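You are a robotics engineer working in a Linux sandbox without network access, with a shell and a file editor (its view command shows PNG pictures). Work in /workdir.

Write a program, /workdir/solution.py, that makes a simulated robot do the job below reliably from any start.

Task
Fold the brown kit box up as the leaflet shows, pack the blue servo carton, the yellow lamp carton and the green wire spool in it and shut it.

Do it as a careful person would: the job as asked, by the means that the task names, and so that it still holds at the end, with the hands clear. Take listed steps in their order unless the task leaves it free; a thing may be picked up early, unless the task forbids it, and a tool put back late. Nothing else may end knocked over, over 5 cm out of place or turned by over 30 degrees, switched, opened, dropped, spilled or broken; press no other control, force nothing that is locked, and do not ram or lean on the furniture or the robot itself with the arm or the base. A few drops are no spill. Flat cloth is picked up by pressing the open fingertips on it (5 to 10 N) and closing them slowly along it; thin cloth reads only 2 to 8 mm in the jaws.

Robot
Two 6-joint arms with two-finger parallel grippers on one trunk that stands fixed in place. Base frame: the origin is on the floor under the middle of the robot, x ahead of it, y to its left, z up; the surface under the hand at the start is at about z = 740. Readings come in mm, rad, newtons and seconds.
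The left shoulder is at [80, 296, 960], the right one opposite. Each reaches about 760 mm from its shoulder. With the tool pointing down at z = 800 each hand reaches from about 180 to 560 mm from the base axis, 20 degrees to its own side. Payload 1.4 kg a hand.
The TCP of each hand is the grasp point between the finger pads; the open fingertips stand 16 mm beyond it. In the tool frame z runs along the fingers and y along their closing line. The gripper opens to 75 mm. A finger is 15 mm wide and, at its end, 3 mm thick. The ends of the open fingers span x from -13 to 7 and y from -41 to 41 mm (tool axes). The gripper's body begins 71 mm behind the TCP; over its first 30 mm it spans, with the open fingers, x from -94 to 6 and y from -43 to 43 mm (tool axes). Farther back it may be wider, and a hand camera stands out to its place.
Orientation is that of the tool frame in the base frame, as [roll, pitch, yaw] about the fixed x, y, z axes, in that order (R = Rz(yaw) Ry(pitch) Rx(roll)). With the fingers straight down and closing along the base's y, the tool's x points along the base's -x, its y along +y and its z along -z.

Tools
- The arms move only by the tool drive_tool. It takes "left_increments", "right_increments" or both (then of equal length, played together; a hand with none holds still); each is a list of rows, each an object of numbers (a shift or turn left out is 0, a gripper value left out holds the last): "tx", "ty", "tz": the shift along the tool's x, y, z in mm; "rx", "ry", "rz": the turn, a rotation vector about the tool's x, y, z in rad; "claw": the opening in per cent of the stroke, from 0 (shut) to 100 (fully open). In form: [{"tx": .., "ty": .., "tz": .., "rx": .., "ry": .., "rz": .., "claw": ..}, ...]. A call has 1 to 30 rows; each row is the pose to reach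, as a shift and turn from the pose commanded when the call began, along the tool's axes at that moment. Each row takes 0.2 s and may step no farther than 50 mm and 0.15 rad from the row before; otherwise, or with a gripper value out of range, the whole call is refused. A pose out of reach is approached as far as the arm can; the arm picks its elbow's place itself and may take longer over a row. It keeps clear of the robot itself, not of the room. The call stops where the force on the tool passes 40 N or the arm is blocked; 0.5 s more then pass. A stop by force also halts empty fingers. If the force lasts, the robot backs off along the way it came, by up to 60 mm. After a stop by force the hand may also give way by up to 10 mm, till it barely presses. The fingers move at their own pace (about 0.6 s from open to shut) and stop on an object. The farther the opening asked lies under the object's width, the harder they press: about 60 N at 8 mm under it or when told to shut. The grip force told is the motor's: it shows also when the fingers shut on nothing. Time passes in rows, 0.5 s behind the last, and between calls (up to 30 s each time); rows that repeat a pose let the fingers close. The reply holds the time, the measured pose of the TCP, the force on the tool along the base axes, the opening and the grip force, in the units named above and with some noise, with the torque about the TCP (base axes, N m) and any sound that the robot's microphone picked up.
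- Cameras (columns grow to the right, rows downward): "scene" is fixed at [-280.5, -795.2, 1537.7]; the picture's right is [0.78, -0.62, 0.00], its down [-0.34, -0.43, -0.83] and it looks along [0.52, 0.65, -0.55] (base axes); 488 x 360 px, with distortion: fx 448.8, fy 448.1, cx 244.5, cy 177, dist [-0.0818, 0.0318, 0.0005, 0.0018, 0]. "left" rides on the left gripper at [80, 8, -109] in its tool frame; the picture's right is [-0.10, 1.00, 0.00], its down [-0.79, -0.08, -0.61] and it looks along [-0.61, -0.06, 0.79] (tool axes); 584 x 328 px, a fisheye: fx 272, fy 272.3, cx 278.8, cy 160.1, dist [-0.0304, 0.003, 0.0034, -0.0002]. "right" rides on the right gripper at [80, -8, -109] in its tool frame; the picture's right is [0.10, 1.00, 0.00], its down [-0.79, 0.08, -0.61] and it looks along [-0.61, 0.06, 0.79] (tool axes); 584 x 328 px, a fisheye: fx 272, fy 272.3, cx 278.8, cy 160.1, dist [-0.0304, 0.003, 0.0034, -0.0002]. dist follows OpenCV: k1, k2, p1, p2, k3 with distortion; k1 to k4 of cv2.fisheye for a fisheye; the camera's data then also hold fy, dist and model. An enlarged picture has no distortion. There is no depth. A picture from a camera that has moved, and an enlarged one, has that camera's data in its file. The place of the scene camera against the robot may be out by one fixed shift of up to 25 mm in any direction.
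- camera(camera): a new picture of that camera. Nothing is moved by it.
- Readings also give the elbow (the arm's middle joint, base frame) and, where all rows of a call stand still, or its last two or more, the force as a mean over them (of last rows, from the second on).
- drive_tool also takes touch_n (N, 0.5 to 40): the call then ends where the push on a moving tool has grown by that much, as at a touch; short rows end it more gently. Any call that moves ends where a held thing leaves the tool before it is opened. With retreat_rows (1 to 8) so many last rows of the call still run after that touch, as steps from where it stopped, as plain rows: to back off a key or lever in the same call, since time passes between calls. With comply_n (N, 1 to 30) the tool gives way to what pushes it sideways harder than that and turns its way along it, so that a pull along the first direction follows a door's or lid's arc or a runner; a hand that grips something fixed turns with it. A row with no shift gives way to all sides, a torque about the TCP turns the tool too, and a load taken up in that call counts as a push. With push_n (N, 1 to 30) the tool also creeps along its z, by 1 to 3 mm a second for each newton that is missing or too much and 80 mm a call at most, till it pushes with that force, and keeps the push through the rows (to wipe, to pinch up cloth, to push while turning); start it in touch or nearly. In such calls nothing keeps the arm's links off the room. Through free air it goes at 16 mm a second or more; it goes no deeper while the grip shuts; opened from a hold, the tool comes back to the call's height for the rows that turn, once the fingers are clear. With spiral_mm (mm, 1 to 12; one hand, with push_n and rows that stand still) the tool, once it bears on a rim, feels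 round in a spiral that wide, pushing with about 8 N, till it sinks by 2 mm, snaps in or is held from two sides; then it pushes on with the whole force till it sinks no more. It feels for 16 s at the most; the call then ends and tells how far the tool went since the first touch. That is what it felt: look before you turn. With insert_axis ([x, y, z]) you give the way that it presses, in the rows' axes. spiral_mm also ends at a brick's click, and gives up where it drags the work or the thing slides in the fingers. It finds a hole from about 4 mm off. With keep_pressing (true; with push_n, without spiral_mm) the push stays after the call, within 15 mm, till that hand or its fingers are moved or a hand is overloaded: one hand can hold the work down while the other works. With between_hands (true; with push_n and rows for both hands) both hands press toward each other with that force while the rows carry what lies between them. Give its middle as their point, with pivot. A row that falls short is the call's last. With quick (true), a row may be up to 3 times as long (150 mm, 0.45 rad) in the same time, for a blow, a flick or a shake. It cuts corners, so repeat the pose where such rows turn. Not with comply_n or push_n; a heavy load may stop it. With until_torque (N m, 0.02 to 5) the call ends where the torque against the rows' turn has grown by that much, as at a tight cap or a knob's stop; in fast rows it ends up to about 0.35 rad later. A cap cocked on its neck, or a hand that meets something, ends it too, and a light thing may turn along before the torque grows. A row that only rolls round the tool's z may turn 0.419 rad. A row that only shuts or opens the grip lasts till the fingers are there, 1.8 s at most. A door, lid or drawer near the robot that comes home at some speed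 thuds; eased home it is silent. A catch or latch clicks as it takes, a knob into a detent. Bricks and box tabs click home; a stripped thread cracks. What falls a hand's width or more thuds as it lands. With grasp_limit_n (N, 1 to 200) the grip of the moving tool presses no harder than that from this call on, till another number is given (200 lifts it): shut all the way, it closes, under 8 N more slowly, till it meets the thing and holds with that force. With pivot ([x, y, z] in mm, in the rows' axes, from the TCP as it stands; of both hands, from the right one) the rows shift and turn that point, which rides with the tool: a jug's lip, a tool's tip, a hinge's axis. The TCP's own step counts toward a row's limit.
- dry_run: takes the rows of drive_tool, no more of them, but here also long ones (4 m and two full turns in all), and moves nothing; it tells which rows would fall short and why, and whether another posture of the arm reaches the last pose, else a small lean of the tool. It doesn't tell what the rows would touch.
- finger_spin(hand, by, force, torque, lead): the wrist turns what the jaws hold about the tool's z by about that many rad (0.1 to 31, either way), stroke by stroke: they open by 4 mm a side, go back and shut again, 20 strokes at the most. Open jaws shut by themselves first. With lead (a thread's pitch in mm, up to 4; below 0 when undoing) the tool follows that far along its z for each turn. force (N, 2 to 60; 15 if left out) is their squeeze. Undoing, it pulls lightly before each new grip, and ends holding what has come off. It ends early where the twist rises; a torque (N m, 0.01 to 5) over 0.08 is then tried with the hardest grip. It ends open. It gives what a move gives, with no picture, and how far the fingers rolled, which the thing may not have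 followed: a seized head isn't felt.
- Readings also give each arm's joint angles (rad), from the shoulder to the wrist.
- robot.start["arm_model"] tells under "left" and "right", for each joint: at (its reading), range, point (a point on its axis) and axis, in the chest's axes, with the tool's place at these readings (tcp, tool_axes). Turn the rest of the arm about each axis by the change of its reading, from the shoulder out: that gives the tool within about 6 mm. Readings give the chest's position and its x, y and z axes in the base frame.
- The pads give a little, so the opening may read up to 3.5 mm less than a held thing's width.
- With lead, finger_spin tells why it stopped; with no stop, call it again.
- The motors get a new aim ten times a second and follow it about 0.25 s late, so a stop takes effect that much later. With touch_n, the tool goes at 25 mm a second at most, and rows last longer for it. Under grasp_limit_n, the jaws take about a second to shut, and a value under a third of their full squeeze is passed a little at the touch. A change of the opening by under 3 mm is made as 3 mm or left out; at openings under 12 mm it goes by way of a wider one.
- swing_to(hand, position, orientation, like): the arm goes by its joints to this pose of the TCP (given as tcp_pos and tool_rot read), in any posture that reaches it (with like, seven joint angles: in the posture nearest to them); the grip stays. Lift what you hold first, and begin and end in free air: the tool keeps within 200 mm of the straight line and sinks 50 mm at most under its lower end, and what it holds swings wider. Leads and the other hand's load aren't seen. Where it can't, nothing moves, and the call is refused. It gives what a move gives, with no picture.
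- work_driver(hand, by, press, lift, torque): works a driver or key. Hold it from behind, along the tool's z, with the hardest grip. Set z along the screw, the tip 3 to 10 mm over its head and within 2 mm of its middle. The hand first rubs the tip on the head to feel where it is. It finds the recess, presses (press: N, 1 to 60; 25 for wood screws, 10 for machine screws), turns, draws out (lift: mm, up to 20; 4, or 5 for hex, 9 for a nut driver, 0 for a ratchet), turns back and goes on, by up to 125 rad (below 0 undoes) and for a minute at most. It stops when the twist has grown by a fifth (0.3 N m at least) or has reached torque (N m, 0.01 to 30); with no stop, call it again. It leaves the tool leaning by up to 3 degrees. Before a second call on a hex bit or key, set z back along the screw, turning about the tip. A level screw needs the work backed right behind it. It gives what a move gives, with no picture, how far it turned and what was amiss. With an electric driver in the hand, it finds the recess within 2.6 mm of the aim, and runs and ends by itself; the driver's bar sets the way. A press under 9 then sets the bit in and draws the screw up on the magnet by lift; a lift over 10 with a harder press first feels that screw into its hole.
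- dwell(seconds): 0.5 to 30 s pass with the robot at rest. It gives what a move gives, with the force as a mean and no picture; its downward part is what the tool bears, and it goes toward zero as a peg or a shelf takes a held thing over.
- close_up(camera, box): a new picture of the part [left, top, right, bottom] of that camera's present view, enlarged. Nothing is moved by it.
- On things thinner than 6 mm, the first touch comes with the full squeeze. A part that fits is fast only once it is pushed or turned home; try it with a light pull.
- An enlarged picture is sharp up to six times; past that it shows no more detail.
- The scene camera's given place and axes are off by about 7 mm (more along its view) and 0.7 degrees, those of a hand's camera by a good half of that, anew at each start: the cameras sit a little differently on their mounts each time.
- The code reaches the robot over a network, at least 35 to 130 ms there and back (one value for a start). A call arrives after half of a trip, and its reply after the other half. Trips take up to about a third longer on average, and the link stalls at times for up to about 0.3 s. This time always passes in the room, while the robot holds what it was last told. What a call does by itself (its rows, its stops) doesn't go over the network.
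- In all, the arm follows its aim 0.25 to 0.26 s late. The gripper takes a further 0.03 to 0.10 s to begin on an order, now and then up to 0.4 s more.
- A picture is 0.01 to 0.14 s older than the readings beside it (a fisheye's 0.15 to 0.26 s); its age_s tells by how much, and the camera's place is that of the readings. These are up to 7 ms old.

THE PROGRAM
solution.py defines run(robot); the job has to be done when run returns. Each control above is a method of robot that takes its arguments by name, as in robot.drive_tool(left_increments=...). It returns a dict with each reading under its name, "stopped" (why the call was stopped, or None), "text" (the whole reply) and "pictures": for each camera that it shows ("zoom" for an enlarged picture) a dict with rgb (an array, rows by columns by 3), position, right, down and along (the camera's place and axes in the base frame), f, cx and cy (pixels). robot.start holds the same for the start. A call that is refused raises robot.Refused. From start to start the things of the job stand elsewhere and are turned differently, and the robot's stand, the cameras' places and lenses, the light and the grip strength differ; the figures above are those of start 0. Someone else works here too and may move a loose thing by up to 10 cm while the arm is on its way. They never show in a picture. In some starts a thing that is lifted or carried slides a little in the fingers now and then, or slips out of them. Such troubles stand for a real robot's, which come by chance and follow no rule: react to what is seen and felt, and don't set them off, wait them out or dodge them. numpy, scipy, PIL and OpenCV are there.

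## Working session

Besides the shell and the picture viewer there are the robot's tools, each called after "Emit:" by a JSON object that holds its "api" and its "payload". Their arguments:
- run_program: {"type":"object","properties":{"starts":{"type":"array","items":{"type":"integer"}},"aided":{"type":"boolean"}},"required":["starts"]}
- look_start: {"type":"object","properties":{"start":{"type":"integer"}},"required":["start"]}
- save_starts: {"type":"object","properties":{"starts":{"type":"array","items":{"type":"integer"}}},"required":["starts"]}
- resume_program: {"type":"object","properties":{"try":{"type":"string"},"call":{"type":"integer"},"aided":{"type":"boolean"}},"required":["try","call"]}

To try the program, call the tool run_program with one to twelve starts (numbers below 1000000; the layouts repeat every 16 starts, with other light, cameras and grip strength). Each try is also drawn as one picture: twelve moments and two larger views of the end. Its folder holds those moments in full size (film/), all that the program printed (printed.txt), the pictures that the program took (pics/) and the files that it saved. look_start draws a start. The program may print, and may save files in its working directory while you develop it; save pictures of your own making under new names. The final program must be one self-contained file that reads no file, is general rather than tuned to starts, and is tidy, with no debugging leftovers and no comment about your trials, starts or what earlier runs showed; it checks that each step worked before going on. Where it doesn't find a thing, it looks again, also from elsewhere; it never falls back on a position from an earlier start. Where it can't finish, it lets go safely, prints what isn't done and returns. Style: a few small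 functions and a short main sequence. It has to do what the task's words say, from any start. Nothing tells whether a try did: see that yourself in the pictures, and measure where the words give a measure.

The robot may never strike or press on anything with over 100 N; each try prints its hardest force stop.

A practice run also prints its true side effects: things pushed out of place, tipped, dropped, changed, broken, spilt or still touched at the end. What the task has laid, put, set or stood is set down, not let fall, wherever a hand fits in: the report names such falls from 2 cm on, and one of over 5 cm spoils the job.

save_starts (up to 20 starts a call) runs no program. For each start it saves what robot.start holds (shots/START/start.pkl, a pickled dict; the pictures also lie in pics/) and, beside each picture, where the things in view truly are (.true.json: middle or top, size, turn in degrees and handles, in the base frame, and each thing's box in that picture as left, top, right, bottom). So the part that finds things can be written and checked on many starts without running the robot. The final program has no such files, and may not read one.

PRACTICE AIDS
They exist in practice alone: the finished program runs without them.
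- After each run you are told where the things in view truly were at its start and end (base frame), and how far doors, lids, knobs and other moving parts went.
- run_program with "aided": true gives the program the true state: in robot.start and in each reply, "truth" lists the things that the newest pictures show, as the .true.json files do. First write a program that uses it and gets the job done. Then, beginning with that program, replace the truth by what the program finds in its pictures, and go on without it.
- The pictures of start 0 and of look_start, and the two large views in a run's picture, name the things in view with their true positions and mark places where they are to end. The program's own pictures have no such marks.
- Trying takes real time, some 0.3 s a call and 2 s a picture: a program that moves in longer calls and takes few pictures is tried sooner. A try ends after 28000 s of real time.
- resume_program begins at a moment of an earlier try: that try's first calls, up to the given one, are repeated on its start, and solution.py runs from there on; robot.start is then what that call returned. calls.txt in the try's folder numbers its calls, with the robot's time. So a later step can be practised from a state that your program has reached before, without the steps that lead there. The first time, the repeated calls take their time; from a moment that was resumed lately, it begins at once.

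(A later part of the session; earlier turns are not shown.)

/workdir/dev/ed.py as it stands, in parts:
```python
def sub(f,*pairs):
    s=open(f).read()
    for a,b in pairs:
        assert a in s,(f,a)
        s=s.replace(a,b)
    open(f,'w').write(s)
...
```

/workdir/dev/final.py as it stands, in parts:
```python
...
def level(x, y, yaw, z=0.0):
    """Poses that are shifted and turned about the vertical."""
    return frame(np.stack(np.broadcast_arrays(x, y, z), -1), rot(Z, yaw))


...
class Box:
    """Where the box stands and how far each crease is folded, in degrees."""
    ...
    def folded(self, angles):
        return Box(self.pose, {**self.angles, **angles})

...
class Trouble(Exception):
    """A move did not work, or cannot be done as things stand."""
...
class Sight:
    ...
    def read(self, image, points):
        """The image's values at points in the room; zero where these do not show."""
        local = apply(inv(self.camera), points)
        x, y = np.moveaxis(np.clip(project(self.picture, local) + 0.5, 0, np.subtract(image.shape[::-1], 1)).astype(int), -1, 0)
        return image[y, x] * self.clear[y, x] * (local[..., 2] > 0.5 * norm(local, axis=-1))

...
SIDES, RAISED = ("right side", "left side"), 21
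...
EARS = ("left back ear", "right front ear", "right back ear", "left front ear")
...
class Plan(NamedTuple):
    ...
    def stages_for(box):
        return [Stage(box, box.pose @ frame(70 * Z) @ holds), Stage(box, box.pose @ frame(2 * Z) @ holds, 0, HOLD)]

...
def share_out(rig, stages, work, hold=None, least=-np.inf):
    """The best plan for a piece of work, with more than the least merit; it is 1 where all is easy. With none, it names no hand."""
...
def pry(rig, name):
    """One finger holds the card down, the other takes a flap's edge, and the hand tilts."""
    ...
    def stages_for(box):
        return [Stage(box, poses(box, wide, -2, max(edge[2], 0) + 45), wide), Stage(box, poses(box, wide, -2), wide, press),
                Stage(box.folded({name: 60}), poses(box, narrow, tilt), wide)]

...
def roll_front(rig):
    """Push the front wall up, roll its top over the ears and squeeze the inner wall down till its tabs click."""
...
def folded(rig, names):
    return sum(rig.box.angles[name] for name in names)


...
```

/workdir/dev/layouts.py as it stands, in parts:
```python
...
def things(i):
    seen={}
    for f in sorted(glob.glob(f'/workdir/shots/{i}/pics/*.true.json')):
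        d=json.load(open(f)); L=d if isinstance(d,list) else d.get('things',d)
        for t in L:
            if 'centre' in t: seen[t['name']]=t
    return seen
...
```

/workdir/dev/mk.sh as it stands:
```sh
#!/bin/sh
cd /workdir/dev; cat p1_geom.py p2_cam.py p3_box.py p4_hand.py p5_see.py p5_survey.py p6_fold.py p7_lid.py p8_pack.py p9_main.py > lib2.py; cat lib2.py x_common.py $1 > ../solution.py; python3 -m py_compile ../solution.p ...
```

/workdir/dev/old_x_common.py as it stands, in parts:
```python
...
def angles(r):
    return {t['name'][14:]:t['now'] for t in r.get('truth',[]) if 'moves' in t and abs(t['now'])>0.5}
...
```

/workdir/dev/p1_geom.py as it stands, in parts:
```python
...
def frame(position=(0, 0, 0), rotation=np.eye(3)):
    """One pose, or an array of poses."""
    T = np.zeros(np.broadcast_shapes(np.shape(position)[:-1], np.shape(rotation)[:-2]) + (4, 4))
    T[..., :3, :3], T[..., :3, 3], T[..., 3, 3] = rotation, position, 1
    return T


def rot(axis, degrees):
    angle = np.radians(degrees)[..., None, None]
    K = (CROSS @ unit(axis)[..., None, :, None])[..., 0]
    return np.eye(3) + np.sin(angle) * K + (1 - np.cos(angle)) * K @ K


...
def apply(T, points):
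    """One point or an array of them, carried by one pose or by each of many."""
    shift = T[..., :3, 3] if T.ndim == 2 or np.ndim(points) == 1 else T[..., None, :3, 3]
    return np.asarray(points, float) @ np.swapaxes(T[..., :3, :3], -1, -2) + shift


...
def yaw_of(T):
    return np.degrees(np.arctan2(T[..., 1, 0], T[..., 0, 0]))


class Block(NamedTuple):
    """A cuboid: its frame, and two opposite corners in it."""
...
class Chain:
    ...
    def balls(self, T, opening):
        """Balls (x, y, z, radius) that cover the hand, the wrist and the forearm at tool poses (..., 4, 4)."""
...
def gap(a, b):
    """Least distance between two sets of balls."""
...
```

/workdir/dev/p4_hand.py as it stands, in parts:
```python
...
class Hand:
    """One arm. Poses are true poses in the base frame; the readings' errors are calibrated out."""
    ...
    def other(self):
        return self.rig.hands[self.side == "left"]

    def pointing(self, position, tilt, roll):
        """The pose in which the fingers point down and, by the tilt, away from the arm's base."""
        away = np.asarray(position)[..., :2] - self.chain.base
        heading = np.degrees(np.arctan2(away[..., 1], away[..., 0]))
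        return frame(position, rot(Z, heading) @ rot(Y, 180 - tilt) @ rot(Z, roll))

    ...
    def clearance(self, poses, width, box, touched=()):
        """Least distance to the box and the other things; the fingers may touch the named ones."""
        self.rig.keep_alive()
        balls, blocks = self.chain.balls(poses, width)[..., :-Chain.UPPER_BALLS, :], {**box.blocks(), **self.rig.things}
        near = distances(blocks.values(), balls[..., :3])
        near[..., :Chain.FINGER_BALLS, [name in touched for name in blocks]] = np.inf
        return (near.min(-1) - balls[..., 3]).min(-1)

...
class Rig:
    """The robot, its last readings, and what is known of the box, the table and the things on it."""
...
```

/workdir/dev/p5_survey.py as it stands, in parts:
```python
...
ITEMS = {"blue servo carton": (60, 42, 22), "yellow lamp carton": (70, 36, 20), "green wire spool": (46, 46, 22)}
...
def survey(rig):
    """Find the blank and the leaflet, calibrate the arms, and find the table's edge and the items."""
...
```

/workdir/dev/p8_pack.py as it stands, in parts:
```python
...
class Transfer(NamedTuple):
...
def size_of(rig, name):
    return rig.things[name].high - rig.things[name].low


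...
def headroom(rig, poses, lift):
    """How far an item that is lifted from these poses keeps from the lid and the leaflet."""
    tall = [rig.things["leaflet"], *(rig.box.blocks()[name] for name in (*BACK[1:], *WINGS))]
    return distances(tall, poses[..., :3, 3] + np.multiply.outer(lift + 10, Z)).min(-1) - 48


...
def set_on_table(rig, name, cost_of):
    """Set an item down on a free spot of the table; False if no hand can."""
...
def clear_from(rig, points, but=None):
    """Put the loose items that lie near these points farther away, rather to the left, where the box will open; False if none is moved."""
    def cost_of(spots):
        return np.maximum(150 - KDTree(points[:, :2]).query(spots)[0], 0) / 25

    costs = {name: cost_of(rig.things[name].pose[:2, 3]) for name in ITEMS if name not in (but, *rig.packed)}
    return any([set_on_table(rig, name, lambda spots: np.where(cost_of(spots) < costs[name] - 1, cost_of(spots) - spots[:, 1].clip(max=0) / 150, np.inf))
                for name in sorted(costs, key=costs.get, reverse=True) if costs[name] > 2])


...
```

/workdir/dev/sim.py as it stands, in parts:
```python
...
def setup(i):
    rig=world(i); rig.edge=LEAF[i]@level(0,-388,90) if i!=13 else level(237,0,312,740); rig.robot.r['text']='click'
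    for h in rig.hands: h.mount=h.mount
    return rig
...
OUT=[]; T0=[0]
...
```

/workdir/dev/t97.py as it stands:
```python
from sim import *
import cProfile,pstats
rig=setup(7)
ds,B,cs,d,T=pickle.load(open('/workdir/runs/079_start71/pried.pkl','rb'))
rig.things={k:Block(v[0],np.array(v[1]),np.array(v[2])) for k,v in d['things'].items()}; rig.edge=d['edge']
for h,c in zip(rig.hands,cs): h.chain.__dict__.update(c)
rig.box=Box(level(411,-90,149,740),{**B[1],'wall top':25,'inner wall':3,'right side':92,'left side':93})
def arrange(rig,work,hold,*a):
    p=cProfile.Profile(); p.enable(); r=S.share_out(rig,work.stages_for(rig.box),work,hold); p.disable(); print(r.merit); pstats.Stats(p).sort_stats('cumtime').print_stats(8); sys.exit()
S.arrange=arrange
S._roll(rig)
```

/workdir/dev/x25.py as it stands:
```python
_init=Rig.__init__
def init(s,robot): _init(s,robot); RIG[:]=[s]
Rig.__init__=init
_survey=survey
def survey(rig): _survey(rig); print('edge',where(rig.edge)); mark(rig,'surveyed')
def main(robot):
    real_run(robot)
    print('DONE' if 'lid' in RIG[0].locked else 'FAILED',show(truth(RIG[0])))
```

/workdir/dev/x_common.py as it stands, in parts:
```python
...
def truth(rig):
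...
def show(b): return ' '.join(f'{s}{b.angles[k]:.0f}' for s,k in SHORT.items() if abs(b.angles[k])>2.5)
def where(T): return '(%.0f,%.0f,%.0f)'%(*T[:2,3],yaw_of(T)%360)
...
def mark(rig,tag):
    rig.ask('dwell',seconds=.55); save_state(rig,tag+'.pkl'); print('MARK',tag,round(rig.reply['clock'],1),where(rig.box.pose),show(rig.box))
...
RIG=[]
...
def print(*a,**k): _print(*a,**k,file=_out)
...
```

```bash
cd /workdir/dev; export OMP_NUM_THREADS=1; python3 clean.py /workdir/dev/final.py; cat final.py x_common.py x25.py > ../solution.py; sed -i 's/S._roll(rig)/S.roll_front(rig)/' t95.py t97.py; (timeout 150 python3 sim.py 7 > s7.txt 2>&1 &) ; timeout 100 python3 t97.py | cut -c1-150 | head -14; python3 - <<'E'
import re
L=open('/workdir/dev/final.py').read().split('\n')
print(sum(len(l)>150 for l in L), sum(len(l)>140 for l in L), sum(len(l)>120 for l in L))
print('\n'.join(L[:8]))
print('\n'.join(l for l in L if '#' in l and '# ---' not in l))
print([l for l in L if 'print(' in l])
E
cat > t95.py <<'E'
from sim import *
for i,wt in ((7,50),(12,80),(7,25)):
    OUT.clear(); rig=setup(i); rig.box=Box(level(400,-40,180,740),{**dict.fromkeys(SIDES,90),**dict.fromkeys(EARS,92),'wall top':wt}); t=time.process_time()
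    def arrange(rig,work,hold,*a): print(wt,S.share_out(rig,work.stages_for(rig.box),work,hold).merit,time.process_time()-t); raise Trouble()
    S.arrange=arrange
    try: S.roll_front(rig)
    except Trouble: pass
E
timeout 100 python3 t95.py
```

```text
unused: ['_', 'run']
undefined: []
2216 lines; longest 168
-0.524768878060605
         146008 function calls (146000 primitive calls) in 1.631 seconds

   Ordered by: cumulative time
   List reduced from 153 to 8 due to restriction <8>

   ncalls  tottime  percall  cumtime  percall filename:lineno(function)
        1    0.000    0.000    1.625    1.625 /workdir/solution.py:1288(share_out)
        1    0.009    0.009    1.563    1.563 /workdir/solution.py:1272(pair_up)
      315    0.652    0.002    1.113    0.004 /workdir/solution.py:199(gap)
      341    0.057    0.000    0.397    0.001 /workdir/solution.py:176(balls)
     3849    0.382    0.000    0.382    0.000 {method 'reduce' of 'numpy.ufunc' objects}
     1027    0.005    0.000    0.300    0.000 {method 'min' of 'numpy.ndarray' objects}
10 29 138
"""Fold the kit box from its blank, pack the two cartons and the spool, and shut it.

The box is modelled as panels hinged at their creases and is fitted to the hand cameras' pictures after every move.
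The flat blank first serves as a target to calibrate the arms. Each move is planned for the hands that reach it best,
the box is slid where none does, and the move is repeated till its result is seen. Units: mm, degrees and N; joints in rad.
"""
import re
import time
# Name: parent, a point on the crease, the way from the crease into the flat panel, outline. The box frame lies
# under the middle of the base, with x toward the right side and y toward the lid.
# Points on the leaflet's sheet, across and up from the middle of its foot: its brown drawings, and paper between them.
# Creases of the front wall, the wall top and the inner wall; where the leading fingertip is, from the front wall's crease
# toward the lid and upward; the fingers' tilt and opening; the push toward the lid and upward.
# Creases of the back wall and the lid; how far along the lid and under it the fingertips are; their push.
['            print(f"Trouble with {goal}: {trouble}.")', '        print("The box is folded, packed and shut.")', '        print(f"Stopped, since {trouble}. Not done: {\', \'.join(steps)}.")']
50 -0.4207668561685425 0.844397011
80 -0.9470358376963462 0.2460428069999998
25 -0.09007396194965589 1.8397626049999998
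```

```bash
cd /workdir/dev; export OMP_NUM_THREADS=1; cat > t98.py <<'E'
from sim import *
for i in range(16):
    OUT.clear(); rig=setup(i); rig.box=rig.box.folded({'wall top':50}); m=[]
    def arrange(rig,work,hold,*a): m.append(round(S.share_out(rig,work.stages_for(rig.box),work,hold).merit,2)); raise Trouble()
    S.arrange=arrange
    for f in (lambda:S.pry(rig,'inner wall'),lambda:S.roll_front(rig)):
        try: f()
        except Trouble: pass
    print(i,S.where(rig.box.pose),m)
E
timeout 100 python3 t98.py; cat x25.py; cat s7.txt; awk 'length>150{print NR": "$0}' final.py
```

```text
0 (432,-23,163) [np.float64(0.75), np.float64(-0.14)]
1 (490,-44,172) [np.float64(0.25), np.float64(-0.31)]
2 (414,-106,198) [np.float64(0.9), np.float64(-0.14)]
3 (404,-113,167) [np.float64(0.63), np.float64(-0.14)]
4 (353,-169,99) [np.float64(0.79), -inf]
5 (356,-89,171) [np.float64(0.76), np.float64(-0.25)]
6 (330,0,154) [np.float64(1.0), -inf]
7 (428,-64,141) [np.float64(0.68), -inf]
8 (351,-79,173) [np.float64(0.72), np.float64(-0.28)]
9 (470,-26,189) [np.float64(0.43), np.float64(-0.14)]
10 (427,-77,147) [np.float64(0.71), np.float64(-0.82)]
11 (454,-115,175) [np.float64(0.36), np.float64(-0.31)]
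12 (358,-133,194) [np.float64(1.0), -inf]
13 (274,-165,140) [np.float64(0.51), np.float64(-0.63)]
14 (446,89,163) [np.float64(0.98), np.float64(-0.26)]
15 (453,22,148) [np.float64(0.78), -inf]
_init=Rig.__init__
def init(s,robot): _init(s,robot); RIG[:]=[s]
Rig.__init__=init
_survey=survey
def survey(rig): _survey(rig); print('edge',where(rig.edge)); mark(rig,'surveyed')
def main(robot):
    real_run(robot)
    print('DONE' if 'lid' in RIG[0].locked else 'FAILED',show(truth(RIG[0])))
179:         finger = np.array([(-1, half + 1.5, 11, 6), (-6, half + 3, -3, 11), (-8, half + 6, -25, 15), (-20, half + 4, -13, 9), (-28, half + 7, -33, 13)])
962:     turns = rot(random.normal(size=(count, 3)), random.uniform(0, 35, count)) @ hand.pointing(targets, *random.uniform((-15, -120), (55, 120), (count, 2)).T)[:, :3, :3]
966:     poses = poses[np.minimum(hand.clearance(poses, hand.width, hand.rig.box), gap(hand.chain.balls(poses, hand.width), hand.other.balls()) - 25) > margin]
1103:         patches = sorted((patch for patch in patches if np.isnan(patch[2]).sum() <= hidden), key=lambda patch: patch[0] + np.isnan(patch[2]).mean())[:2]
1312:     cores = [Block(pose, np.add(low, 10), np.subtract(high, 10)) for name, (pose, low, high) in rig.things.items() if name not in ("table", *rig.packed)]
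1532:             plan, name, work = max(((share_out(rig, work.stages_for(rig.box), work), name, work) for name, work in works), key=lambda option: option[0].merit)
1790:         for angles, off, tilt, width, force in (((wall, lid), 45, 58, 10, 0), ((wall, lid), 12, 58, 10, 0), ((wall / 2 + 45, lid * 0.75 + 13), 0, 55, 20, 1.5),
1909:     return apply(seen.pose, seen.high * Z) - apply(planned.pose, planned.high * Z), ((yaw_of(seen.pose) - yaw_of(planned.pose) + 90) % 180 - 90) * ("carton" in name)
1993:         room = (plan.hand.clearance(frame(lift * Z) @ plan.tools, size_of(rig, name)[plan.axis], rig.box, [name, "table"]) - 15, headroom(rig, plan.way, lift),
2039:     return any([set_on_table(rig, name, lambda spots: np.where(cost_of(spots) < costs[name] - 1, cost_of(spots) - spots[:, 1].clip(max=0) / 150, np.inf))
```

```bash
cd /workdir/dev; export OMP_NUM_THREADS=1; cat > e201.py <<'E'
from ed import *
sub('p1_geom.py',('''        finger = np.array([(-1, half + 1.5, 11, 6), (-6, half + 3, -3, 11), (-8, half + 6, -25, 15), (-20, half + 4, -13, 9), (-28, half + 7, -33, 13)])
''','''        finger = np.array([(-1, half + 1.5, 11, 6), (-6, half + 3, -3, 11), (-8, half + 6, -25, 15),
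                           (-20, half + 4, -13, 9), (-28, half + 7, -33, 13)])
'''))
sub('p5_see.py',('''    turns = rot(random.normal(size=(count, 3)), random.uniform(0, 35, count)) @ hand.pointing(targets, *random.uniform((-15, -120), (55, 120), (count, 2)).T)[:, :3, :3]
''','''    turns = rot(random.normal(size=(count, 3)), random.uniform(0, 35, count))
    turns = turns @ hand.pointing(targets, *random.uniform((-15, -120), (55, 120), (count, 2)).T)[:, :3, :3]
'''),('''    poses = poses[np.minimum(hand.clearance(poses, hand.width, hand.rig.box), gap(hand.chain.balls(poses, hand.width), hand.other.balls()) - 25) > margin]
''','''    apart = gap(hand.chain.balls(poses, hand.width), hand.other.balls())
    poses = poses[np.minimum(hand.clearance(poses, hand.width, hand.rig.box), apart - 25) > margin]
'''))
import glob
f=[f for f in ('p5_see.py','p5_survey.py') if 'patches = sorted((patch for patch in patches if np.isnan' in open(f).read()][0]
sub(f,('''        patches = sorted((patch for patch in patches if np.isnan(patch[2]).sum() <= hidden), key=lambda patch: patch[0] + np.isnan(patch[2]).mean())[:2]
''','''        patches = sorted((patch for patch in patches if np.isnan(patch[2]).sum() <= hidden),
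                         key=lambda patch: patch[0] + np.isnan(patch[2]).mean())[:2]
'''))
sub('p6_fold.py',('''    cores = [Block(pose, np.add(low, 10), np.subtract(high, 10)) for name, (pose, low, high) in rig.things.items() if name not in ("table", *rig.packed)]
''','''    cores = [Block(pose, np.add(low, 10), np.subtract(high, 10))
             for name, (pose, low, high) in rig.things.items() if name not in ("table", *rig.packed)]
'''),('''            plan, name, work = max(((share_out(rig, work.stages_for(rig.box), work), name, work) for name, work in works), key=lambda option: option[0].merit)
''','''            options = [(share_out(rig, work.stages_for(rig.box), work), name, work) for name, work in works]
            plan, name, work = max(options, key=lambda option: option[0].merit)
'''))
sub('p7_lid.py',('''        for angles, off, tilt, width, force in (((wall, lid), 45, 58, 10, 0), ((wall, lid), 12, 58, 10, 0), ((wall / 2 + 45, lid * 0.75 + 13), 0, 55, 20, 1.5),
''','''        for angles, off, tilt, width, force in (((wall, lid), 45, 58, 10, 0), ((wall, lid), 12, 58, 10, 0),
                                                ((wall / 2 + 45, lid * 0.75 + 13), 0, 55, 20, 1.5),
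'''))
sub('p8_pack.py',('''    return apply(seen.pose, seen.high * Z) - apply(planned.pose, planned.high * Z), ((yaw_of(seen.pose) - yaw_of(planned.pose) + 90) % 180 - 90) * ("carton" in name)
''','''    turn = (yaw_of(seen.pose) - yaw_of(planned.pose) + 90) % 180 - 90
    return apply(seen.pose, seen.high * Z) - apply(planned.pose, planned.high * Z), turn * ("carton" in name)
'''),('''        room = (plan.hand.clearance(frame(lift * Z) @ plan.tools, size_of(rig, name)[plan.axis], rig.box, [name, "table"]) - 15, headroom(rig, plan.way, lift),
''','''        room = (plan.hand.clearance(frame(lift * Z) @ plan.tools, size_of(rig, name)[plan.axis], rig.box, [name, "table"]) - 15,
                headroom(rig, plan.way, lift),
'''),('''    costs = {name: cost_of(rig.things[name].pose[:2, 3]) for name in ITEMS if name not in (but, *rig.packed)}
    return any([set_on_table(rig, name, lambda spots: np.where(cost_of(spots) < costs[name] - 1, cost_of(spots) - spots[:, 1].clip(max=0) / 150, np.inf))
                for name in sorted(costs, key=costs.get, reverse=True) if costs[name] > 2])
''','''    def better_than(cost):
        return lambda spots: np.where(cost_of(spots) < cost - 1, cost_of(spots) - spots[:, 1].clip(max=0) / 150, np.inf)

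    costs = {name: cost_of(rig.things[name].pose[:2, 3]) for name in ITEMS if name not in (but, *rig.packed)}
    return any([set_on_table(rig, name, better_than(costs[name])) for name in sorted(costs, key=costs.get, reverse=True) if costs[name] > 2])
'''))
E
python3 e201.py; cat > x29.py <<'E'
_init=Rig.__init__
def init(s,robot): _init(s,robot); RIG[:]=[s]
Rig.__init__=init
_plan=Hand.plan; FLOOR=[45]
def plan(s,pose,width=None,*a,**k): return _plan(s,pose,FLOOR[0] if width==45 else width,*a,**k)
Hand.plan=plan
_bend=bend
def bend(hand,stages,most,*a,**k):
    if most==9: return False
    return _bend(hand,stages,most,*a,**k)
def main(robot):
    rig=Rig(robot); survey(rig); mark(rig,'surveyed')
    c=[t['centre'] for t in robot.start['truth'] if t['name']=='brown kit box'][0]
    target=min({(432,-23):33,(414,-106):45,(404,-113):58,(356,-89):22}.items(),key=lambda e:norm(np.subtract(e[0],c[:2])))[1]
    for k in range(8):
        if truth(rig).angles['wall top']>=target: break
        FLOOR[0]=45 if truth(rig).angles['wall top']<33 else 32 if truth(rig).angles['wall top']<43 else 20
        pry(rig,'inner wall')
    print('FORCED',show(rig.box),'| true',show(truth(rig)))
    rig.box=rig.box.folded({'wall top':max(35,rig.box.angles['wall top'])})
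    mark(rig,'steep'); roll_front(rig)
E
./mk.sh x29.py; cat s7.txt
```

```text
(no output)
```

Emit:
{"api": "run_program", "payload": {"starts": [80,82,83,85], "aided": true}}

```text
start 80: the program ran to its end; ended at 290 s after 121 calls; force stops 0; side effects: none; picture: runs/080_start80/film.png
truly, at the start (base frame, mm): brown kit box middle [432.0, -23.0, 741.0], turned 163.0 degrees; blue servo carton middle [386.0, 298.0, 751.0], turned 152.0 degrees; brown kit box inside top [432.0, -25.0, 743.0], turned 163.0 degrees; yellow lamp carton middle [528.0, 266.0, 750.0], turned -165.0 degrees; green wire spool middle [699.0, 191.0, 751.0], turned -28.0 degrees; brown kit box right back ear middle [290.0, -89.0, 741.0], turned to 0.0 degrees (shut 90.0, open 0.0); brown kit box right side middle [322.0, 11.0, 741.0], turned to 0.0 degrees (shut 90.0, open 0.0); brown kit box right lid wing middle [269.0, -192.0, 741.0], turned to 0.0 degrees (shut 90.0, open 0.0); brown kit box back wall middle [400.0, -124.0, 741.0], turned to -0.0 degrees (shut 90.0, open 0.0); brown kit box lid middle [370.0, -220.0, 741.0], turned to 0.0 degrees (shut 90.0, open 0.0); brown kit box right front ear middle [354.0, 114.0, 741.0], turned to -0.0 degrees (shut 90.0, open 0.0); brown kit box front wall middle [464.0, 77.0, 741.0], turned to -0.0 degrees (shut 90.0, open 0.0); brown kit box lid flap middle [342.0, -312.0, 741.0], turned to 0.0 degrees (shut 90.0, open 0.0); brown kit box left back ear middle [511.0, -158.0, 741.0], turned to 0.0 degrees (shut 90.0, open 0.0); brown kit box wall top middle [472.0, 104.0, 741.0], turned to -0.0 degrees (shut 90.0, open 0.0); brown kit box inner wall middle [480.0, 129.0, 741.0], turned to 0.0 degrees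 (shut 90.0, open 0.0)
truly, at the end (base frame, mm): brown kit box middle [426.0, -36.0, 741.0], turned 163.0 degrees; blue servo carton middle [386.0, 298.0, 751.0], turned 152.0 degrees; brown kit box inside top [425.0, -38.0, 743.0], turned 163.0 degrees; yellow lamp carton middle [528.0, 266.0, 750.0], turned -165.0 degrees; green wire spool middle [699.0, 191.0, 751.0], turned -28.0 degrees; brown kit box back wall middle [396.0, -137.0, 742.0], turned to 0.1 degrees (shut 90.0, open 0.0); brown kit box left side middle [537.0, -69.0, 742.0], turned to 0.1 degrees (shut 90.0, open 0.0); brown kit box left back ear middle [506.0, -170.0, 742.0], turned to 0.1 degrees (shut 90.0, open 0.0); brown kit box right side middle [315.0, -3.0, 742.0], turned to 0.1 degrees (shut 90.0, open 0.0); brown kit box right back ear middle [285.0, -104.0, 742.0], turned to 0.1 degrees (shut 90.0, open 0.0); brown kit box inner wall middle [456.0, 67.0, 812.0], turned to 2.7 degrees (shut 90.0, open 0.0); brown kit box front wall middle [453.0, 55.0, 762.0], turned to 55.8 degrees (shut 90.0, open 0.0); brown kit box wall top middle [457.0, 68.0, 785.0], turned to 34.9 degrees (shut 90.0, open 0.0); brown kit box lid middle [367.0, -234.0, 742.0], turned to -0.1 degrees (shut 90.0, open 0.0); brown kit box right front ear middle [346.0, 100.0, 742.0], turned to 0.3 degrees (shut 90.0, open 0.0); brown kit box left lid wing middle [467.0, -267.0, 742.0], turned to 0.0 degrees (shut 90.0, open 0.0)
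truly, parts that move: brown kit box right back ear turns from 90 (shut) to 0 (open) degrees: 0 at the start, 0 to 0.1 on the way, 0.1 at the end; brown kit box right side turns from 90 (shut) to 0 (open) degrees: 0 at the start, 0 to 0.1 on the way, 0.1 at the end; brown kit box right lid wing turns from 90 (shut) to 0 (open) degrees: 0 at the start, 0 to 0 on the way, 0 at the end; brown kit box back wall turns from 90 (shut) to 0 (open) degrees: -0 at the start, -0.1 to 0.1 on the way, 0.1 at the end; brown kit box lid turns from 90 (shut) to 0 (open) degrees: 0 at the start, -0.1 to 0 on the way, -0.1 at the end; brown kit box right front ear turns from 90 (shut) to 0 (open) degrees: -0 at the start, -0 to 0.4 on the way, 0.3 at the end; brown kit box front wall turns from 90 (shut) to 0 (open) degrees: -0 at the start, -0.1 to 112.2 on the way, 55.8 at the end; brown kit box lid flap turns from 90 (shut) to 0 (open) degrees: 0 at the start, 0 to 0 on the way, 0 at the end

start 82: the program ran to its end; ended at 327 s after 146 calls; force stops 3, the hardest at 40 N; side effects: none; picture: runs/080_start82/film.png
truly, at the start (base frame, mm): brown kit box middle [414.0, -106.0, 741.0], turned -162.0 degrees; blue servo carton middle [397.0, 198.0, 751.0], turned -97.0 degrees; brown kit box inside top [414.0, -108.0, 743.0], turned -162.0 degrees; yellow lamp carton middle [582.0, 175.0, 750.0], turned 151.0 degrees; green wire spool middle [484.0, 276.0, 751.0], turned 77.0 degrees; brown kit box right side middle [303.0, -141.0, 741.0], turned to 0.0 degrees (shut 90.0, open 0.0); brown kit box right front ear middle [271.0, -38.0, 741.0], turned to -0.0 degrees (shut 90.0, open 0.0); brown kit box front wall middle [382.0, -5.0, 741.0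], turned to -0.0 degrees (shut 90.0, open 0.0); brown kit box wall top middle [374.0, 21.0, 741.0], turned to -0.0 degrees (shut 90.0, open 0.0); brown kit box right back ear middle [335.0, -241.0, 741.0], turned to 0.0 degrees (shut 90.0, open 0.0); brown kit box inner wall middle [366.0, 47.0, 741.0], turned to 0.0 degrees (shut 90.0, open 0.0); brown kit box back wall middle [446.0, -207.0, 741.0], turned to -0.0 degrees (shut 90.0, open 0.0); brown kit box left side middle [524.0, -71.0, 741.0], turned to 0.0 degrees (shut 90.0, open 0.0); brown kit box left front ear middle [492.0, 31.0, 741.0], turned to -0.0 degrees (shut 90.0, open 0.0); brown kit box right lid wing middle [376.0, -337.0, 741.0], turned to 0.0 degrees (shut 90.0, open 0.0); brown kit box left back ear middle [556.0, -172.0, 741.0], turned to 0.0 degrees (shut 90.0, open 0.0)
truly, at the end (base frame, mm): brown kit box middle [439.0, -176.0, 742.0], turned -165.0 degrees; blue servo carton middle [397.0, 198.0, 751.0], turned -97.0 degrees; brown kit box inside top [440.0, -178.0, 743.0], turned -165.0 degrees; yellow lamp carton middle [582.0, 175.0, 750.0], turned 151.0 degrees; green wire spool middle [484.0, 276.0, 751.0], turned 77.0 degrees; brown kit box back wall middle [467.0, -278.0, 742.0], turned to 0.1 degrees (shut 90.0, open 0.0); brown kit box inner wall middle [400.0, -32.0, 765.0], turned to 1.9 degrees (shut 90.0, open 0.0); brown kit box right side middle [327.0, -206.0, 742.0], turned to 0.1 degrees (shut 90.0, open 0.0); brown kit box right back ear middle [355.0, -308.0, 742.0], turned to 0.9 degrees (shut 90.0, open 0.0); brown kit box wall top middle [405.0, -49.0, 744.0], turned to 49.4 degrees (shut 90.0, open 0.0); brown kit box front wall middle [412.0, -74.0, 742.0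], turned to -0.0 degrees (shut 90.0, open 0.0); brown kit box left side middle [551.0, -146.0, 742.0], turned to 0.1 degrees (shut 90.0, open 0.0); brown kit box left back ear middle [578.0, -248.0, 742.0], turned to 0.9 degrees (shut 90.0, open 0.0); brown kit box lid middle [493.0, -375.0, 742.0], turned to -0.1 degrees (shut 90.0, open 0.0); brown kit box right front ear middle [300.0, -102.0, 742.0], turned to 0.4 degrees (shut 90.0, open 0.0); brown kit box right lid wing middle [392.0, -406.0, 742.0], turned to 0.0 degrees (shut 90.0, open 0.0)
truly, parts that move: brown kit box right side turns from 90 (shut) to 0 (open) degrees: 0 at the start, 0 to 0.1 on the way, 0.1 at the end; brown kit box right front ear turns from 90 (shut) to 0 (open) degrees: -0 at the start, -0 to 0.5 on the way, 0.4 at the end; brown kit box front wall turns from 90 (shut) to 0 (open) degrees: -0 at the start, -0.6 to 6 on the way, -0 at the end; brown kit box wall top turns from 90 (shut) to 0 (open) degrees: -0 at the start, -0 to 100.9 on the way, 49.4 at the end; brown kit box right back ear turns from 90 (shut) to 0 (open) degrees: 0 at the start, 0 to 0.9 on the way, 0.9 at the end; brown kit box inner wall turns from 90 (shut) to 0 (open) degrees: 0 at the start, -0.3 to 13.5 on the way, 1.9 at the end; brown kit box back wall turns from 90 (shut) to 0 (open) degrees: -0 at the start, -0.1 to 0.8 on the way, 0.1 at the end; brown kit box left side turns from 90 (shut) to 0 (open) degrees: 0 at the start, 0 to 0.1 on the way, 0.1 at the end

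start 83: the program ran to its end; ended at 328 s after 148 calls; force stops 0; side effects: none; picture: runs/080_start83/film.png
truly, at the start (base frame, mm): brown kit box middle [404.0, -113.0, 741.0], turned 167.0 degrees; blue servo carton middle [562.0, 172.0, 751.0], turned -151.0 degrees; brown kit box inside top [404.0, -115.0, 743.0], turned 167.0 degrees; yellow lamp carton middle [562.0, 286.0, 750.0], turned 54.0 degrees; green wire spool middle [420.0, 173.0, 751.0], turned -69.0 degrees; brown kit box right side middle [292.0, -87.0, 741.0], turned to 0.0 degrees (shut 90.0, open 0.0); brown kit box right front ear middle [317.0, 18.0, 741.0], turned to -0.0 degrees (shut 90.0, open 0.0); brown kit box right back ear middle [268.0, -189.0, 741.0], turned to 0.0 degrees (shut 90.0, open 0.0); brown kit box front wall middle [429.0, -10.0, 741.0], turned to -0.0 degrees (shut 90.0, open 0.0); brown kit box back wall middle [380.0, -216.0, 741.0], turned to -0.0 degrees (shut 90.0, open 0.0); brown kit box wall top middle [435.0, 16.0, 741.0], turned to -0.0 degrees (shut 90.0, open 0.0); brown kit box inner wall middle [441.0, 43.0, 741.0], turned to 0.0 degrees (shut 90.0, open 0.0); brown kit box left side middle [517.0, -140.0, 741.0], turned to 0.0 degrees (shut 90.0, open 0.0); brown kit box left front ear middle [542.0, -35.0, 741.0], turned to -0.0 degrees (shut 90.0, open 0.0); brown kit box right lid wing middle [254.0, -293.0, 741.0], turned to 0.0 degrees (shut 90.0, open 0.0); brown kit box left back ear middle [493.0, -242.0, 741.0], turned to 0.0 degrees (shut 90.0, open 0.0)
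truly, at the end (base frame, mm): brown kit box middle [389.0, -166.0, 742.0], turned 168.0 degrees; blue servo carton middle [562.0, 172.0, 751.0], turned -151.0 degrees; brown kit box inside top [389.0, -168.0, 743.0], turned 168.0 degrees; yellow lamp carton middle [562.0, 286.0, 750.0], turned 54.0 degrees; green wire spool middle [420.0, 173.0, 751.0], turned -69.0 degrees; brown kit box inner wall middle [414.0, -49.0, 797.0], turned to 1.4 degrees (shut 90.0, open 0.0); brown kit box wall top middle [415.0, -46.0, 770.0], turned to 62.5 degrees (shut 90.0, open 0.0); brown kit box front wall middle [411.0, -66.0, 754.0], turned to 31.8 degrees (shut 90.0, open 0.0); brown kit box right front ear middle [299.0, -37.0, 742.0], turned to 0.4 degrees (shut 90.0, open 0.0); brown kit box right side middle [276.0, -142.0, 742.0], turned to 0.1 degrees (shut 90.0, open 0.0); brown kit box left front ear middle [525.0, -85.0, 742.0], turned to 0.1 degrees (shut 90.0, open 0.0); brown kit box left side middle [502.0, -190.0, 742.0], turned to 0.2 degrees (shut 90.0, open 0.0); brown kit box back wall middle [367.0, -269.0, 742.0], turned to -0.0 degrees (shut 90.0, open 0.0); brown kit box right back ear middle [254.0, -244.0, 742.0], turned to 0.2 degrees (shut 90.0, open 0.0); brown kit box left back ear middle [480.0, -293.0, 742.0], turned to 0.1 degrees (shut 90.0, open 0.0); brown kit box lid middle [346.0, -368.0, 741.0], turned to 0.0 degrees (shut 90.0, open 0.0)
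truly, parts that move: brown kit box right side turns from 90 (shut) to 0 (open) degrees: 0 at the start, 0 to 0.1 on the way, 0.1 at the end; brown kit box right front ear turns from 90 (shut) to 0 (open) degrees: -0 at the start, -0 to 0.4 on the way, 0.4 at the end; brown kit box right back ear turns from 90 (shut) to 0 (open) degrees: 0 at the start, 0 to 0.2 on the way, 0.2 at the end; brown kit box front wall turns from 90 (shut) to 0 (open) degrees: -0 at the start, -0.1 to 66.8 on the way, 31.8 at the end; brown kit box back wall turns from 90 (shut) to 0 (open) degrees: -0 at the start, -0.2 to 0.1 on the way, -0 at the end; brown kit box wall top turns from 90 (shut) to 0 (open) degrees: -0 at the start, -0 to 123.9 on the way, 62.5 at the end; brown kit box inner wall turns from 90 (shut) to 0 (open) degrees: 0 at the start, -1.3 to 11.7 on the way, 1.4 at the end; brown kit box left side turns from 90 (shut) to 0 (open) degrees: 0 at the start, 0 to 0.2 on the way, 0.2 at the end

start 85: the program ran to its end; ended at 254 s after 106 calls; force stops 1, the hardest at 40 N; side effects: none; picture: runs/080_start85/film.png
truly, at the start (base frame, mm): brown kit box middle [356.0, -89.0, 741.0], turned 171.0 degrees; blue servo carton middle [328.0, 202.0, 751.0], turned 138.0 degrees; brown kit box inside top [355.0, -91.0, 743.0], turned 171.0 degrees; yellow lamp carton middle [437.0, 217.0, 750.0], turned 152.0 degrees; green wire spool middle [551.0, 123.0, 751.0], turned -78.0 degrees; brown kit box right side middle [241.0, -70.0, 741.0], turned to 0.0 degrees (shut 90.0, open 0.0); brown kit box back wall middle [338.0, -194.0, 741.0], turned to -0.0 degrees (shut 90.0, open 0.0); brown kit box front wall middle [373.0, 15.0,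 741.0], turned to -0.0 degrees (shut 90.0, open 0.0); brown kit box right back ear middle [224.0, -174.0, 741.0], turned to 0.0 degrees (shut 90.0, open 0.0); brown kit box inner wall middle [382.0, 69.0, 741.0], turned to 0.0 degrees (shut 90.0, open 0.0); brown kit box left side middle [470.0, -108.0, 741.0], turned to 0.0 degrees (shut 90.0, open 0.0); brown kit box right front ear middle [259.0, 36.0, 741.0], turned to -0.0 degrees (shut 90.0, open 0.0); brown kit box wall top middle [377.0, 42.0, 741.0], turned to -0.0 degrees (shut 90.0, open 0.0); brown kit box left back ear middle [452.0, -212.0, 741.0], turned to 0.0 degrees (shut 90.0, open 0.0); brown kit box left front ear middle [487.0, -2.0, 741.0], turned to -0.0 degrees (shut 90.0, open 0.0); brown kit box lid middle [322.0, -293.0, 741.0], turned to 0.0 degrees (shut 90.0, open 0.0)
truly, at the end (base frame, mm): brown kit box middle [350.0, -130.0, 742.0], turned 171.0 degrees; blue servo carton middle [328.0, 202.0, 751.0], turned 138.0 degrees; brown kit box inside top [350.0, -132.0, 743.0], turned 171.0 degrees; yellow lamp carton middle [437.0, 217.0, 750.0], turned 152.0 degrees; green wire spool middle [551.0, 123.0, 751.0], turned -78.0 degrees; brown kit box left side middle [464.0, -149.0, 742.0], turned to 0.1 degrees (shut 90.0, open 0.0); brown kit box back wall middle [333.0, -234.0, 742.0], turned to -0.0 degrees (shut 90.0, open 0.0); brown kit box left back ear middle [447.0, -252.0, 742.0], turned to 1.0 degrees (shut 90.0, open 0.0); brown kit box front wall middle [367.0, -25.0, 742.0], turned to 0.0 degrees (shut 90.0, open 0.0); brown kit box right side middle [236.0, -111.0, 742.0], turned to 0.0 degrees (shut 90.0, open 0.0); brown kit box left front ear middle [482.0, -43.0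, 742.0], turned to 0.1 degrees (shut 90.0, open 0.0); brown kit box wall top middle [372.0, 1.0, 743.0], turned to 23.4 degrees (shut 90.0, open 0.0); brown kit box inner wall middle [376.0, 25.0, 754.0], turned to 1.3 degrees (shut 90.0, open 0.0); brown kit box right back ear middle [219.0, -215.0, 742.0], turned to 0.8 degrees (shut 90.0, open 0.0); brown kit box right front ear middle [254.0, -5.0, 742.0], turned to 0.3 degrees (shut 90.0, open 0.0); brown kit box lid middle [317.0, -333.0, 741.0], turned to 0.0 degrees (shut 90.0, open 0.0)
truly, parts that move: brown kit box right side turns from 90 (shut) to 0 (open) degrees: 0 at the start, 0 to 0 on the way, 0 at the end; brown kit box back wall turns from 90 (shut) to 0 (open) degrees: -0 at the start, -0.1 to 0.5 on the way, -0 at the end; brown kit box front wall turns from 90 (shut) to 0 (open) degrees: -0 at the start, -0.1 to 7.4 on the way, 0 at the end; brown kit box right back ear turns from 90 (shut) to 0 (open) degrees: 0 at the start, 0 to 0.8 on the way, 0.8 at the end; brown kit box inner wall turns from 90 (shut) to 0 (open) degrees: 0 at the start, -0.2 to 8.9 on the way, 1.3 at the end; brown kit box left side turns from 90 (shut) to 0 (open) degrees: 0 at the start, 0 to 0.1 on the way, 0.1 at the end; brown kit box right front ear turns from 90 (shut) to 0 (open) degrees: -0 at the start, -0 to 0.3 on the way, 0.3 at the end; brown kit box wall top turns from 90 (shut) to 0 (open) degrees: -0 at the start, -0 to 46.7 on the way, 23.4 at the end
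```

```bash
cd /workdir; for n in 80 82 83 85; do echo == $n; sed -n '/^FORCED/,$p' runs/080_start$n/dev.txt | cut -c1-140 | head -32; done; cat dev/s7.txt
```

```text
== 80
FORCED wt37 | true wt34
MARK steep 187.4 (425,-33,164) wt37
ROLL
  plan (425,-33,164) -0.19 left way None
    see20 r t197 152/1 (423,-32,164)  | true (426,-36,164)  
  hold right [ 2.6 44.8  3.1] [-0.09, -0.15, -0.98]
    see21 l t205 108/37 (424,-34,164)  | true (426,-36,164)  | amiss wt l
  work left [[1.0, 0.05, -0.05], [-0.07, 0.67, -0.74], [-4.87, -206.69, 27.16]]
     . [0. 0. 0.] [0. 0. 0.] lag[ 1.   0.  -1.2] [ 0.  -0.1 -0.1]   wt34
     . [0. 0. 0.] [ 0.1  0.  -0.1] lag[-0.3 -0.3  0.1] [-0.   0.  -0.1]   wt34
     . [0. 0. 0.] [ 0.   0.  -0.1] lag[-0.5 -1.5  2.9] [-0.2  0.  -0.1]   wt34
     . [ 0.  0. -1.] [ 0.1 -0.3  0.3] lag[ 3.  11.1 -0.8] [0.1 0.2 0. ]   
     . [ 0.  0. -1.] [ 0.1  1.1 -0.3] lag[ 2.4  4.3 -0.1] [ 0.  -0.7 -0.1]   wt42 iw4
     . [ 0.   2.  -0.5] [ 0.1  1.6 -0.4] lag[ 0.1 -0.4 -1.3] [ 0.1 -0.2 -0.1]   fw5 wt52 iw6
     . [0.  2.4 1. ] [ 0.1  1.6 -0.6] lag[-1.7  9.2  6.7] [ 0.1 -0.1  0.2]   fw10 wt46 iw5
     . [0.  2.4 1. ] [-0.1  2.6 -0.3] lag[-0.3  8.8  5.4] [ 0.2 -0.1  0.2]   fw11 wt46 iw5
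     . [0.  3.  1.2] [-0.3  3.6 -0.1] lag[-0.3 17.1 10.9] [ 0.4  0.2 -0. ]   fw21
     . [0.  4.5 0. ] [-0.4  4.   0.2] lag[ -2.8 -21.1  -6.5] [ 1.1 -0.4 -0.2]   fw112 wt34
     . [0.  4.5 0. ] [-0.1  1.2  0.5] lag[ -3.2 -22.2 -15. ] [-0.   0.1 -0.1]   fw108 wt34
    see22 l t228 124/75 (415,-13,164) fw95 wt89 iw90 lf-4 rfe90 ls103 lfe90 | true (426,-36,163) fw56 wt35 iw3 lf0 rs0 rfe0 ls0 lfe0 | amiss
  apart [0. 0. 0. 0. 0. 0.]
    see23 l t241 67/70 (427,-40,164) fw48 wt40 iw10 | true (426,-36,163) fw56 wt35 iw3 rs0 rfe0 ls0 lfe0 | amiss wt rfe ls lbe
  apart [0. 0. 0. 0. 0. 0.]
    see24 l t255 93/134 (422,-36,164) wt39 iw7 rfe80 | true (426,-36,163) fw56 wt35 iw3 rs0 rfe0 ls0 lfe0 | amiss wt l rs rfe ls lbe
  apart [0. 0. 0. 0. 0. 0.]
    see25 l t268 90/73 (424,-33,164) wt39 iw2 rfe83 lfe80 | true (426,-36,163) wt35 rs0 rfe0 ls0 lfe0 | amiss wt ls lbe
  apart [0. 0. 0. 0. 0. 0.]
    see26 l t281 141/132 (429,-21,163) fw93 wt89 iw90 rs91 rfe90 rbe2 rlw2 ls108 lfe90 | true (426,-36,163) fw56 wt35 iw3 rs0 rfe0 ls0 lfe0 
  apart [0. 0. 0. 0. 0. 0.]
TROUBLE the box cannot be made out
MARK end 290.4 (424,-34,164) fw52 wt48 iw35 rs86 rfe86 ls86 lfe86
== 82
FORCED wt52 | true wt49
MARK steep 237.6 (434,-170,195) wt52
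ROLL
  plan (434,-170,195) -0.68 left way None
    see26 r t241 147/3 (432,-172,195)  | true (437,-171,195)  
  hold right [18.7 48.9  2.9] [0.08, -0.14, -0.99]
    see27 l t250 108/23 (431,-172,195)  | true (437,-171,195)  | amiss l
  work left [[0.96, 0.18, -0.2], [-0.28, 0.64, -0.71], [13.64, -207.13, 27.65]]
     . [0. 0. 0.] [0. 0. 0.] lag[-1.7  1.4  2.5] [ 0.  0. -0.]   iw2
     . [0. 0. 0.] [ 0.  -0.2  0.4] lag[-1.1 -0.  -0.3] [ 0.1  0.3 -0.1]   iw2
     . [0. 0. 0.] [-0.1 -0.1  0.2] lag[ 2.1 -1.4 -2.2] [-0.1  0.2 -0. ]   iw2
  SAYS 255.4 stopped in row 3 (left hand): the force on the tool passed its limit at 40 N (the readings are from after the stop); the comman
    see28 l t265 124/121 (433,-175,195) fw4 wt39 iw13 rs77 rfe79 ls104 | true (439,-176,195) fw-0 wt49 iw2 rs0 rfe0 rbe1 ls0 lfe0 | amiss b 
  apart [0. 0. 0. 0. 0. 0.]
    see29 l t278 125/90 (434,-175,195) fw2 wt40 iw14 rs82 rfe78 ls83 | true (439,-176,195) wt49 iw2 rs0 rfe0 ls0 lfe0 | amiss b fw rs rfe lf
  apart [0. 0. 0. 0. 0. 0.]
    see30 l t292 123/163 (434,-177,195) fw1 wt38 iw13 lfe82 | true (439,-176,195) wt49 iw2 rs0 rfe0 ls0 lfe0 | amiss l rs rfe rbe ls lfe lbe
  apart [0. 0. 0. 0. 0. 0.]
    see31 l t306 73/39 (433,-170,195) fw-5 wt70 iw-4 rfe91 ls92 lfe94 | true (439,-176,195) fw-0 wt49 iw2 rs0 rfe0 ls0 lfe0 | amiss lfe
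  apart [0. 0. 0. 0. 0. 0.]
    see32 l t318 115/80 (430,-170,195) fw9 wt40 iw14 rs83 rfe81 ls93 lfe89 | true (439,-176,195) fw-0 wt49 iw2 rs0 rfe0 ls0 lfe0 | amiss fw 
  apart [0. 0. 0. 0. 0. 0.]
TROUBLE the box cannot be made out
MARK end 327.2 (431,-172,195) fw52 wt48 iw35 rs86 rfe86 ls86 lfe86
== 83
FORCED wt64 | true wt62
MARK steep 223.6 (383,-164,168) wt64
ROLL
  plan (383,-164,168) -0.3 left way None
    see24 r t228 116/3 (383,-164,168)  | true (388,-159,168)  
  hold right [-21.3  42.2   2.6] [-0.0, -0.17, -0.99]
    see25 l t236 107/43 (381,-163,167)  | true (388,-159,168)  | amiss wt l
  work left [[0.98, 0.14, -0.15], [-0.21, 0.65, -0.73], [-2.54, -207.04, 27.55]]
     . [0. 0. 0.] [0. 0. 0.] lag[-1.1 -0.9  1.2] [ 0.  0. -0.]   
     . [0. 0. 0.] [ 0.  -0.2  0.2] lag[-2.4 -0.2  1.5] [-0.4  1.   0. ]   
     . [0. 0. 0.] [-0.1 -0.3  0.4] lag[ 1.6 -0.2 -0.8] [-0.3  0.8  0.2]   
     . [ 0.  0. -1.] [ 0.  -0.3  0.4] lag[-0.2  9.8  0.3] [-0.5  1.   0.2]   
     . [ 0.  0. -1.] [-0.5  1.5 -0.7] lag[1.6 3.7 0.1] [ 0.1 -0.8  0.3]   
     . [ 0.   2.  -0.5] [-0.6  2.1 -1. ] lag[-0.2 -1.4  0.4] [ 1.  -0.9 -0. ]   
     . [0.  2.4 1. ] [-0.5  1.8 -0.8] lag[ 0.6  8.4 11.3] [ 1.  -0.8 -0. ]   
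     . [0.  2.4 1. ] [-0.2  2.2  0.2] lag[0.4 8.3 8.7] [ 1.2 -1.   0.2]   fw4
     . [0.  3.  1.2] [-0.1  3.   0.8] lag[-0.4 16.4 12.3] [ 1.7 -1.   0.2]   fw16
     . [0.  4.5 0. ] [-0.3  3.9  0.6] lag[ 2.2 26.1 12.1] [-0.1  5.6  0.1]   fw26 wt67
    see26 l t257 186/218 (382,-172,167) fw28 wt37 iw4 rfe80 | true (389,-166,168) fw32 wt62 rs0 rfe0 ls0 lfe0 | amiss l rs rfe ls lfe
  apart [0. 0. 0. 0. 0. 0.]
    see27 l t271 63/35 (351,-130,167) fw95 wt89 iw90 rs90 rfe90 ls91 lfe90 | true (389,-166,168) fw32 wt62 iw1 rs0 rfe0 ls0 lfe0 | amiss lbe
  apart [0. 0. 0. 0. 0. 0.]
    see28 l t283 90/26 (372,-131,167) fw91 wt90 iw90 bw4 rs90 rfe90 ls96 lfe90 | true (389,-166,168) fw32 wt62 iw1 bw-0 rs0 rfe0 ls0 lfe0 
  apart [ 74.4  -2.2   3.4  63.4 -33.   40.2]
    see29 l t291 124/55 (382,-183,167) fw6 wt80 iw-8 rs86 rfe86 ls91 lfe77 | true (389,-166,168) fw32 wt62 iw1 bw-0 rs0 rfe0 ls0 lfe0 | amis
  apart [164.   15.4  45.6 127.  -10.4 131.2]
    see30 l t301 28/160 (393,-135,167)  | true (389,-166,168) fw32 wt62 iw1 bw-0 rs0 rfe0 ls0 lfe0 | amiss fw wt rs rbe ls lbe llw
    see31 l t309 36/148 (392,-136,165) llw-5 | true (389,-166,168) fw32 wt62 iw1 bw-0 rs0 rfe0 ls0 lfe0 llw0 | amiss wt rs rbe ls lbe llw
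    see32 r t319 69/77 (392,-131,168)  | true (389,-166,168) fw32 wt62 iw1 bw-0 rs0 rfe0 ls0 lfe0 | amiss rs llw
    see33 r t325 56/32 (375,-124,167) lf-4 | true (389,-166,168) fw32 wt62 iw1 bw-0 lf0 rs0 rfe0 ls0 lfe0 
MARK end 327.5 (375,-124,167) fw90 wt90 iw90 bw6 lf-4 rs90 rfe90 ls90 lfe90
== 85
FORCED wt24 | true wt23
MARK steep 156.6 (350,-113,171) wt35
ROLL
  plan (350,-113,171) -0.23 left way None
    see18 r t160 134/2 (349,-112,171) wt31 | true (352,-113,171) wt23 
  hold right [-26.7  31.4   4.8] [0.17, -0.29, -0.94]
    see19 l t168 88/49 (347,-113,171)  | true (352,-113,171) wt23 | amiss l
  work left [[1.0, 0.05, -0.05], [-0.07, 0.67, -0.74], [-4.87, -206.69, 27.16]]
     . [0. 0. 0.] [0. 0. 0.] lag[-1.1  0.5  0.9] [ 0.   0.1 -0.1]   wt23 iw1
     . [0. 0. 0.] [-0.1  0.   0.1] lag[-1.1  1.4  0.6] [-0.2  0.8 -0.1]   wt23 iw1
     . [0. 0. 0.] [-0.2  0.3 -0. ] lag[-0.9  0.1  1.2] [ 0.5  0.  -0. ]   wt23 iw1
     . [ 0.  0. -1.] [-0.2  0.2  0.2] lag[ 1.8 13.   1.9] [ 0.5  0.  -0. ]   iw4
  SAYS 174.7 stopped in row 1 (left hand): the force on the tool passed its limit at 40 N (the readings are from after the stop); the comman
    see20 l t184 128/170 (349,-124,171) fw-3 wt30 iw4 rbe2 lfe83 | true (350,-130,171) wt23 rs0 rfe0 ls0 lfe0 | amiss fw l rs rfe ls lfe
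  apart [0. 0. 0. 0. 0. 0.]
    see21 l t200 117/165 (347,-129,171) iw66 ls95 | true (350,-130,171) fw0 wt23 iw1 rs0 rfe0 ls0 lfe0 | amiss b wt iw l rs rfe rbe
  apart [0. 0. 0. 0. 0. 0.]
    see22 l t216 120/160 (337,-108,171) fw10 wt36 iw9 rs77 ls97 lfe94 | true (350,-130,171) fw0 wt23 iw1 bw-0 rs0 rfe0 ls0 lfe0 | amiss l rs
  apart [0. 0. 0. 0. 0. 0.]
    see23 l t229 155/130 (348,-123,171) fw-0 wt33 iw7 rs75 rfe78 ls94 lfe89 | true (350,-130,171) wt23 iw1 rs0 rfe0 ls0 lfe0 | amiss b fw rs
  apart [0. 0. 0. 0. 0. 0.]
    see24 l t243 138/153 (350,-120,170) fw-0 wt34 iw9 rs77 rfe76 ls95 llw-4 | true (350,-130,171) wt23 iw1 rs0 rfe0 ls0 lfe0 llw0 | amiss b 
  apart [0. 0. 0. 0. 0. 0.]
TROUBLE the box cannot be made out
MARK end 254.1 (347,-113,171) fw52 wt48 iw35 rs86 rfe86 ls86 lfe86
7  MARK end t814 cpu102
```

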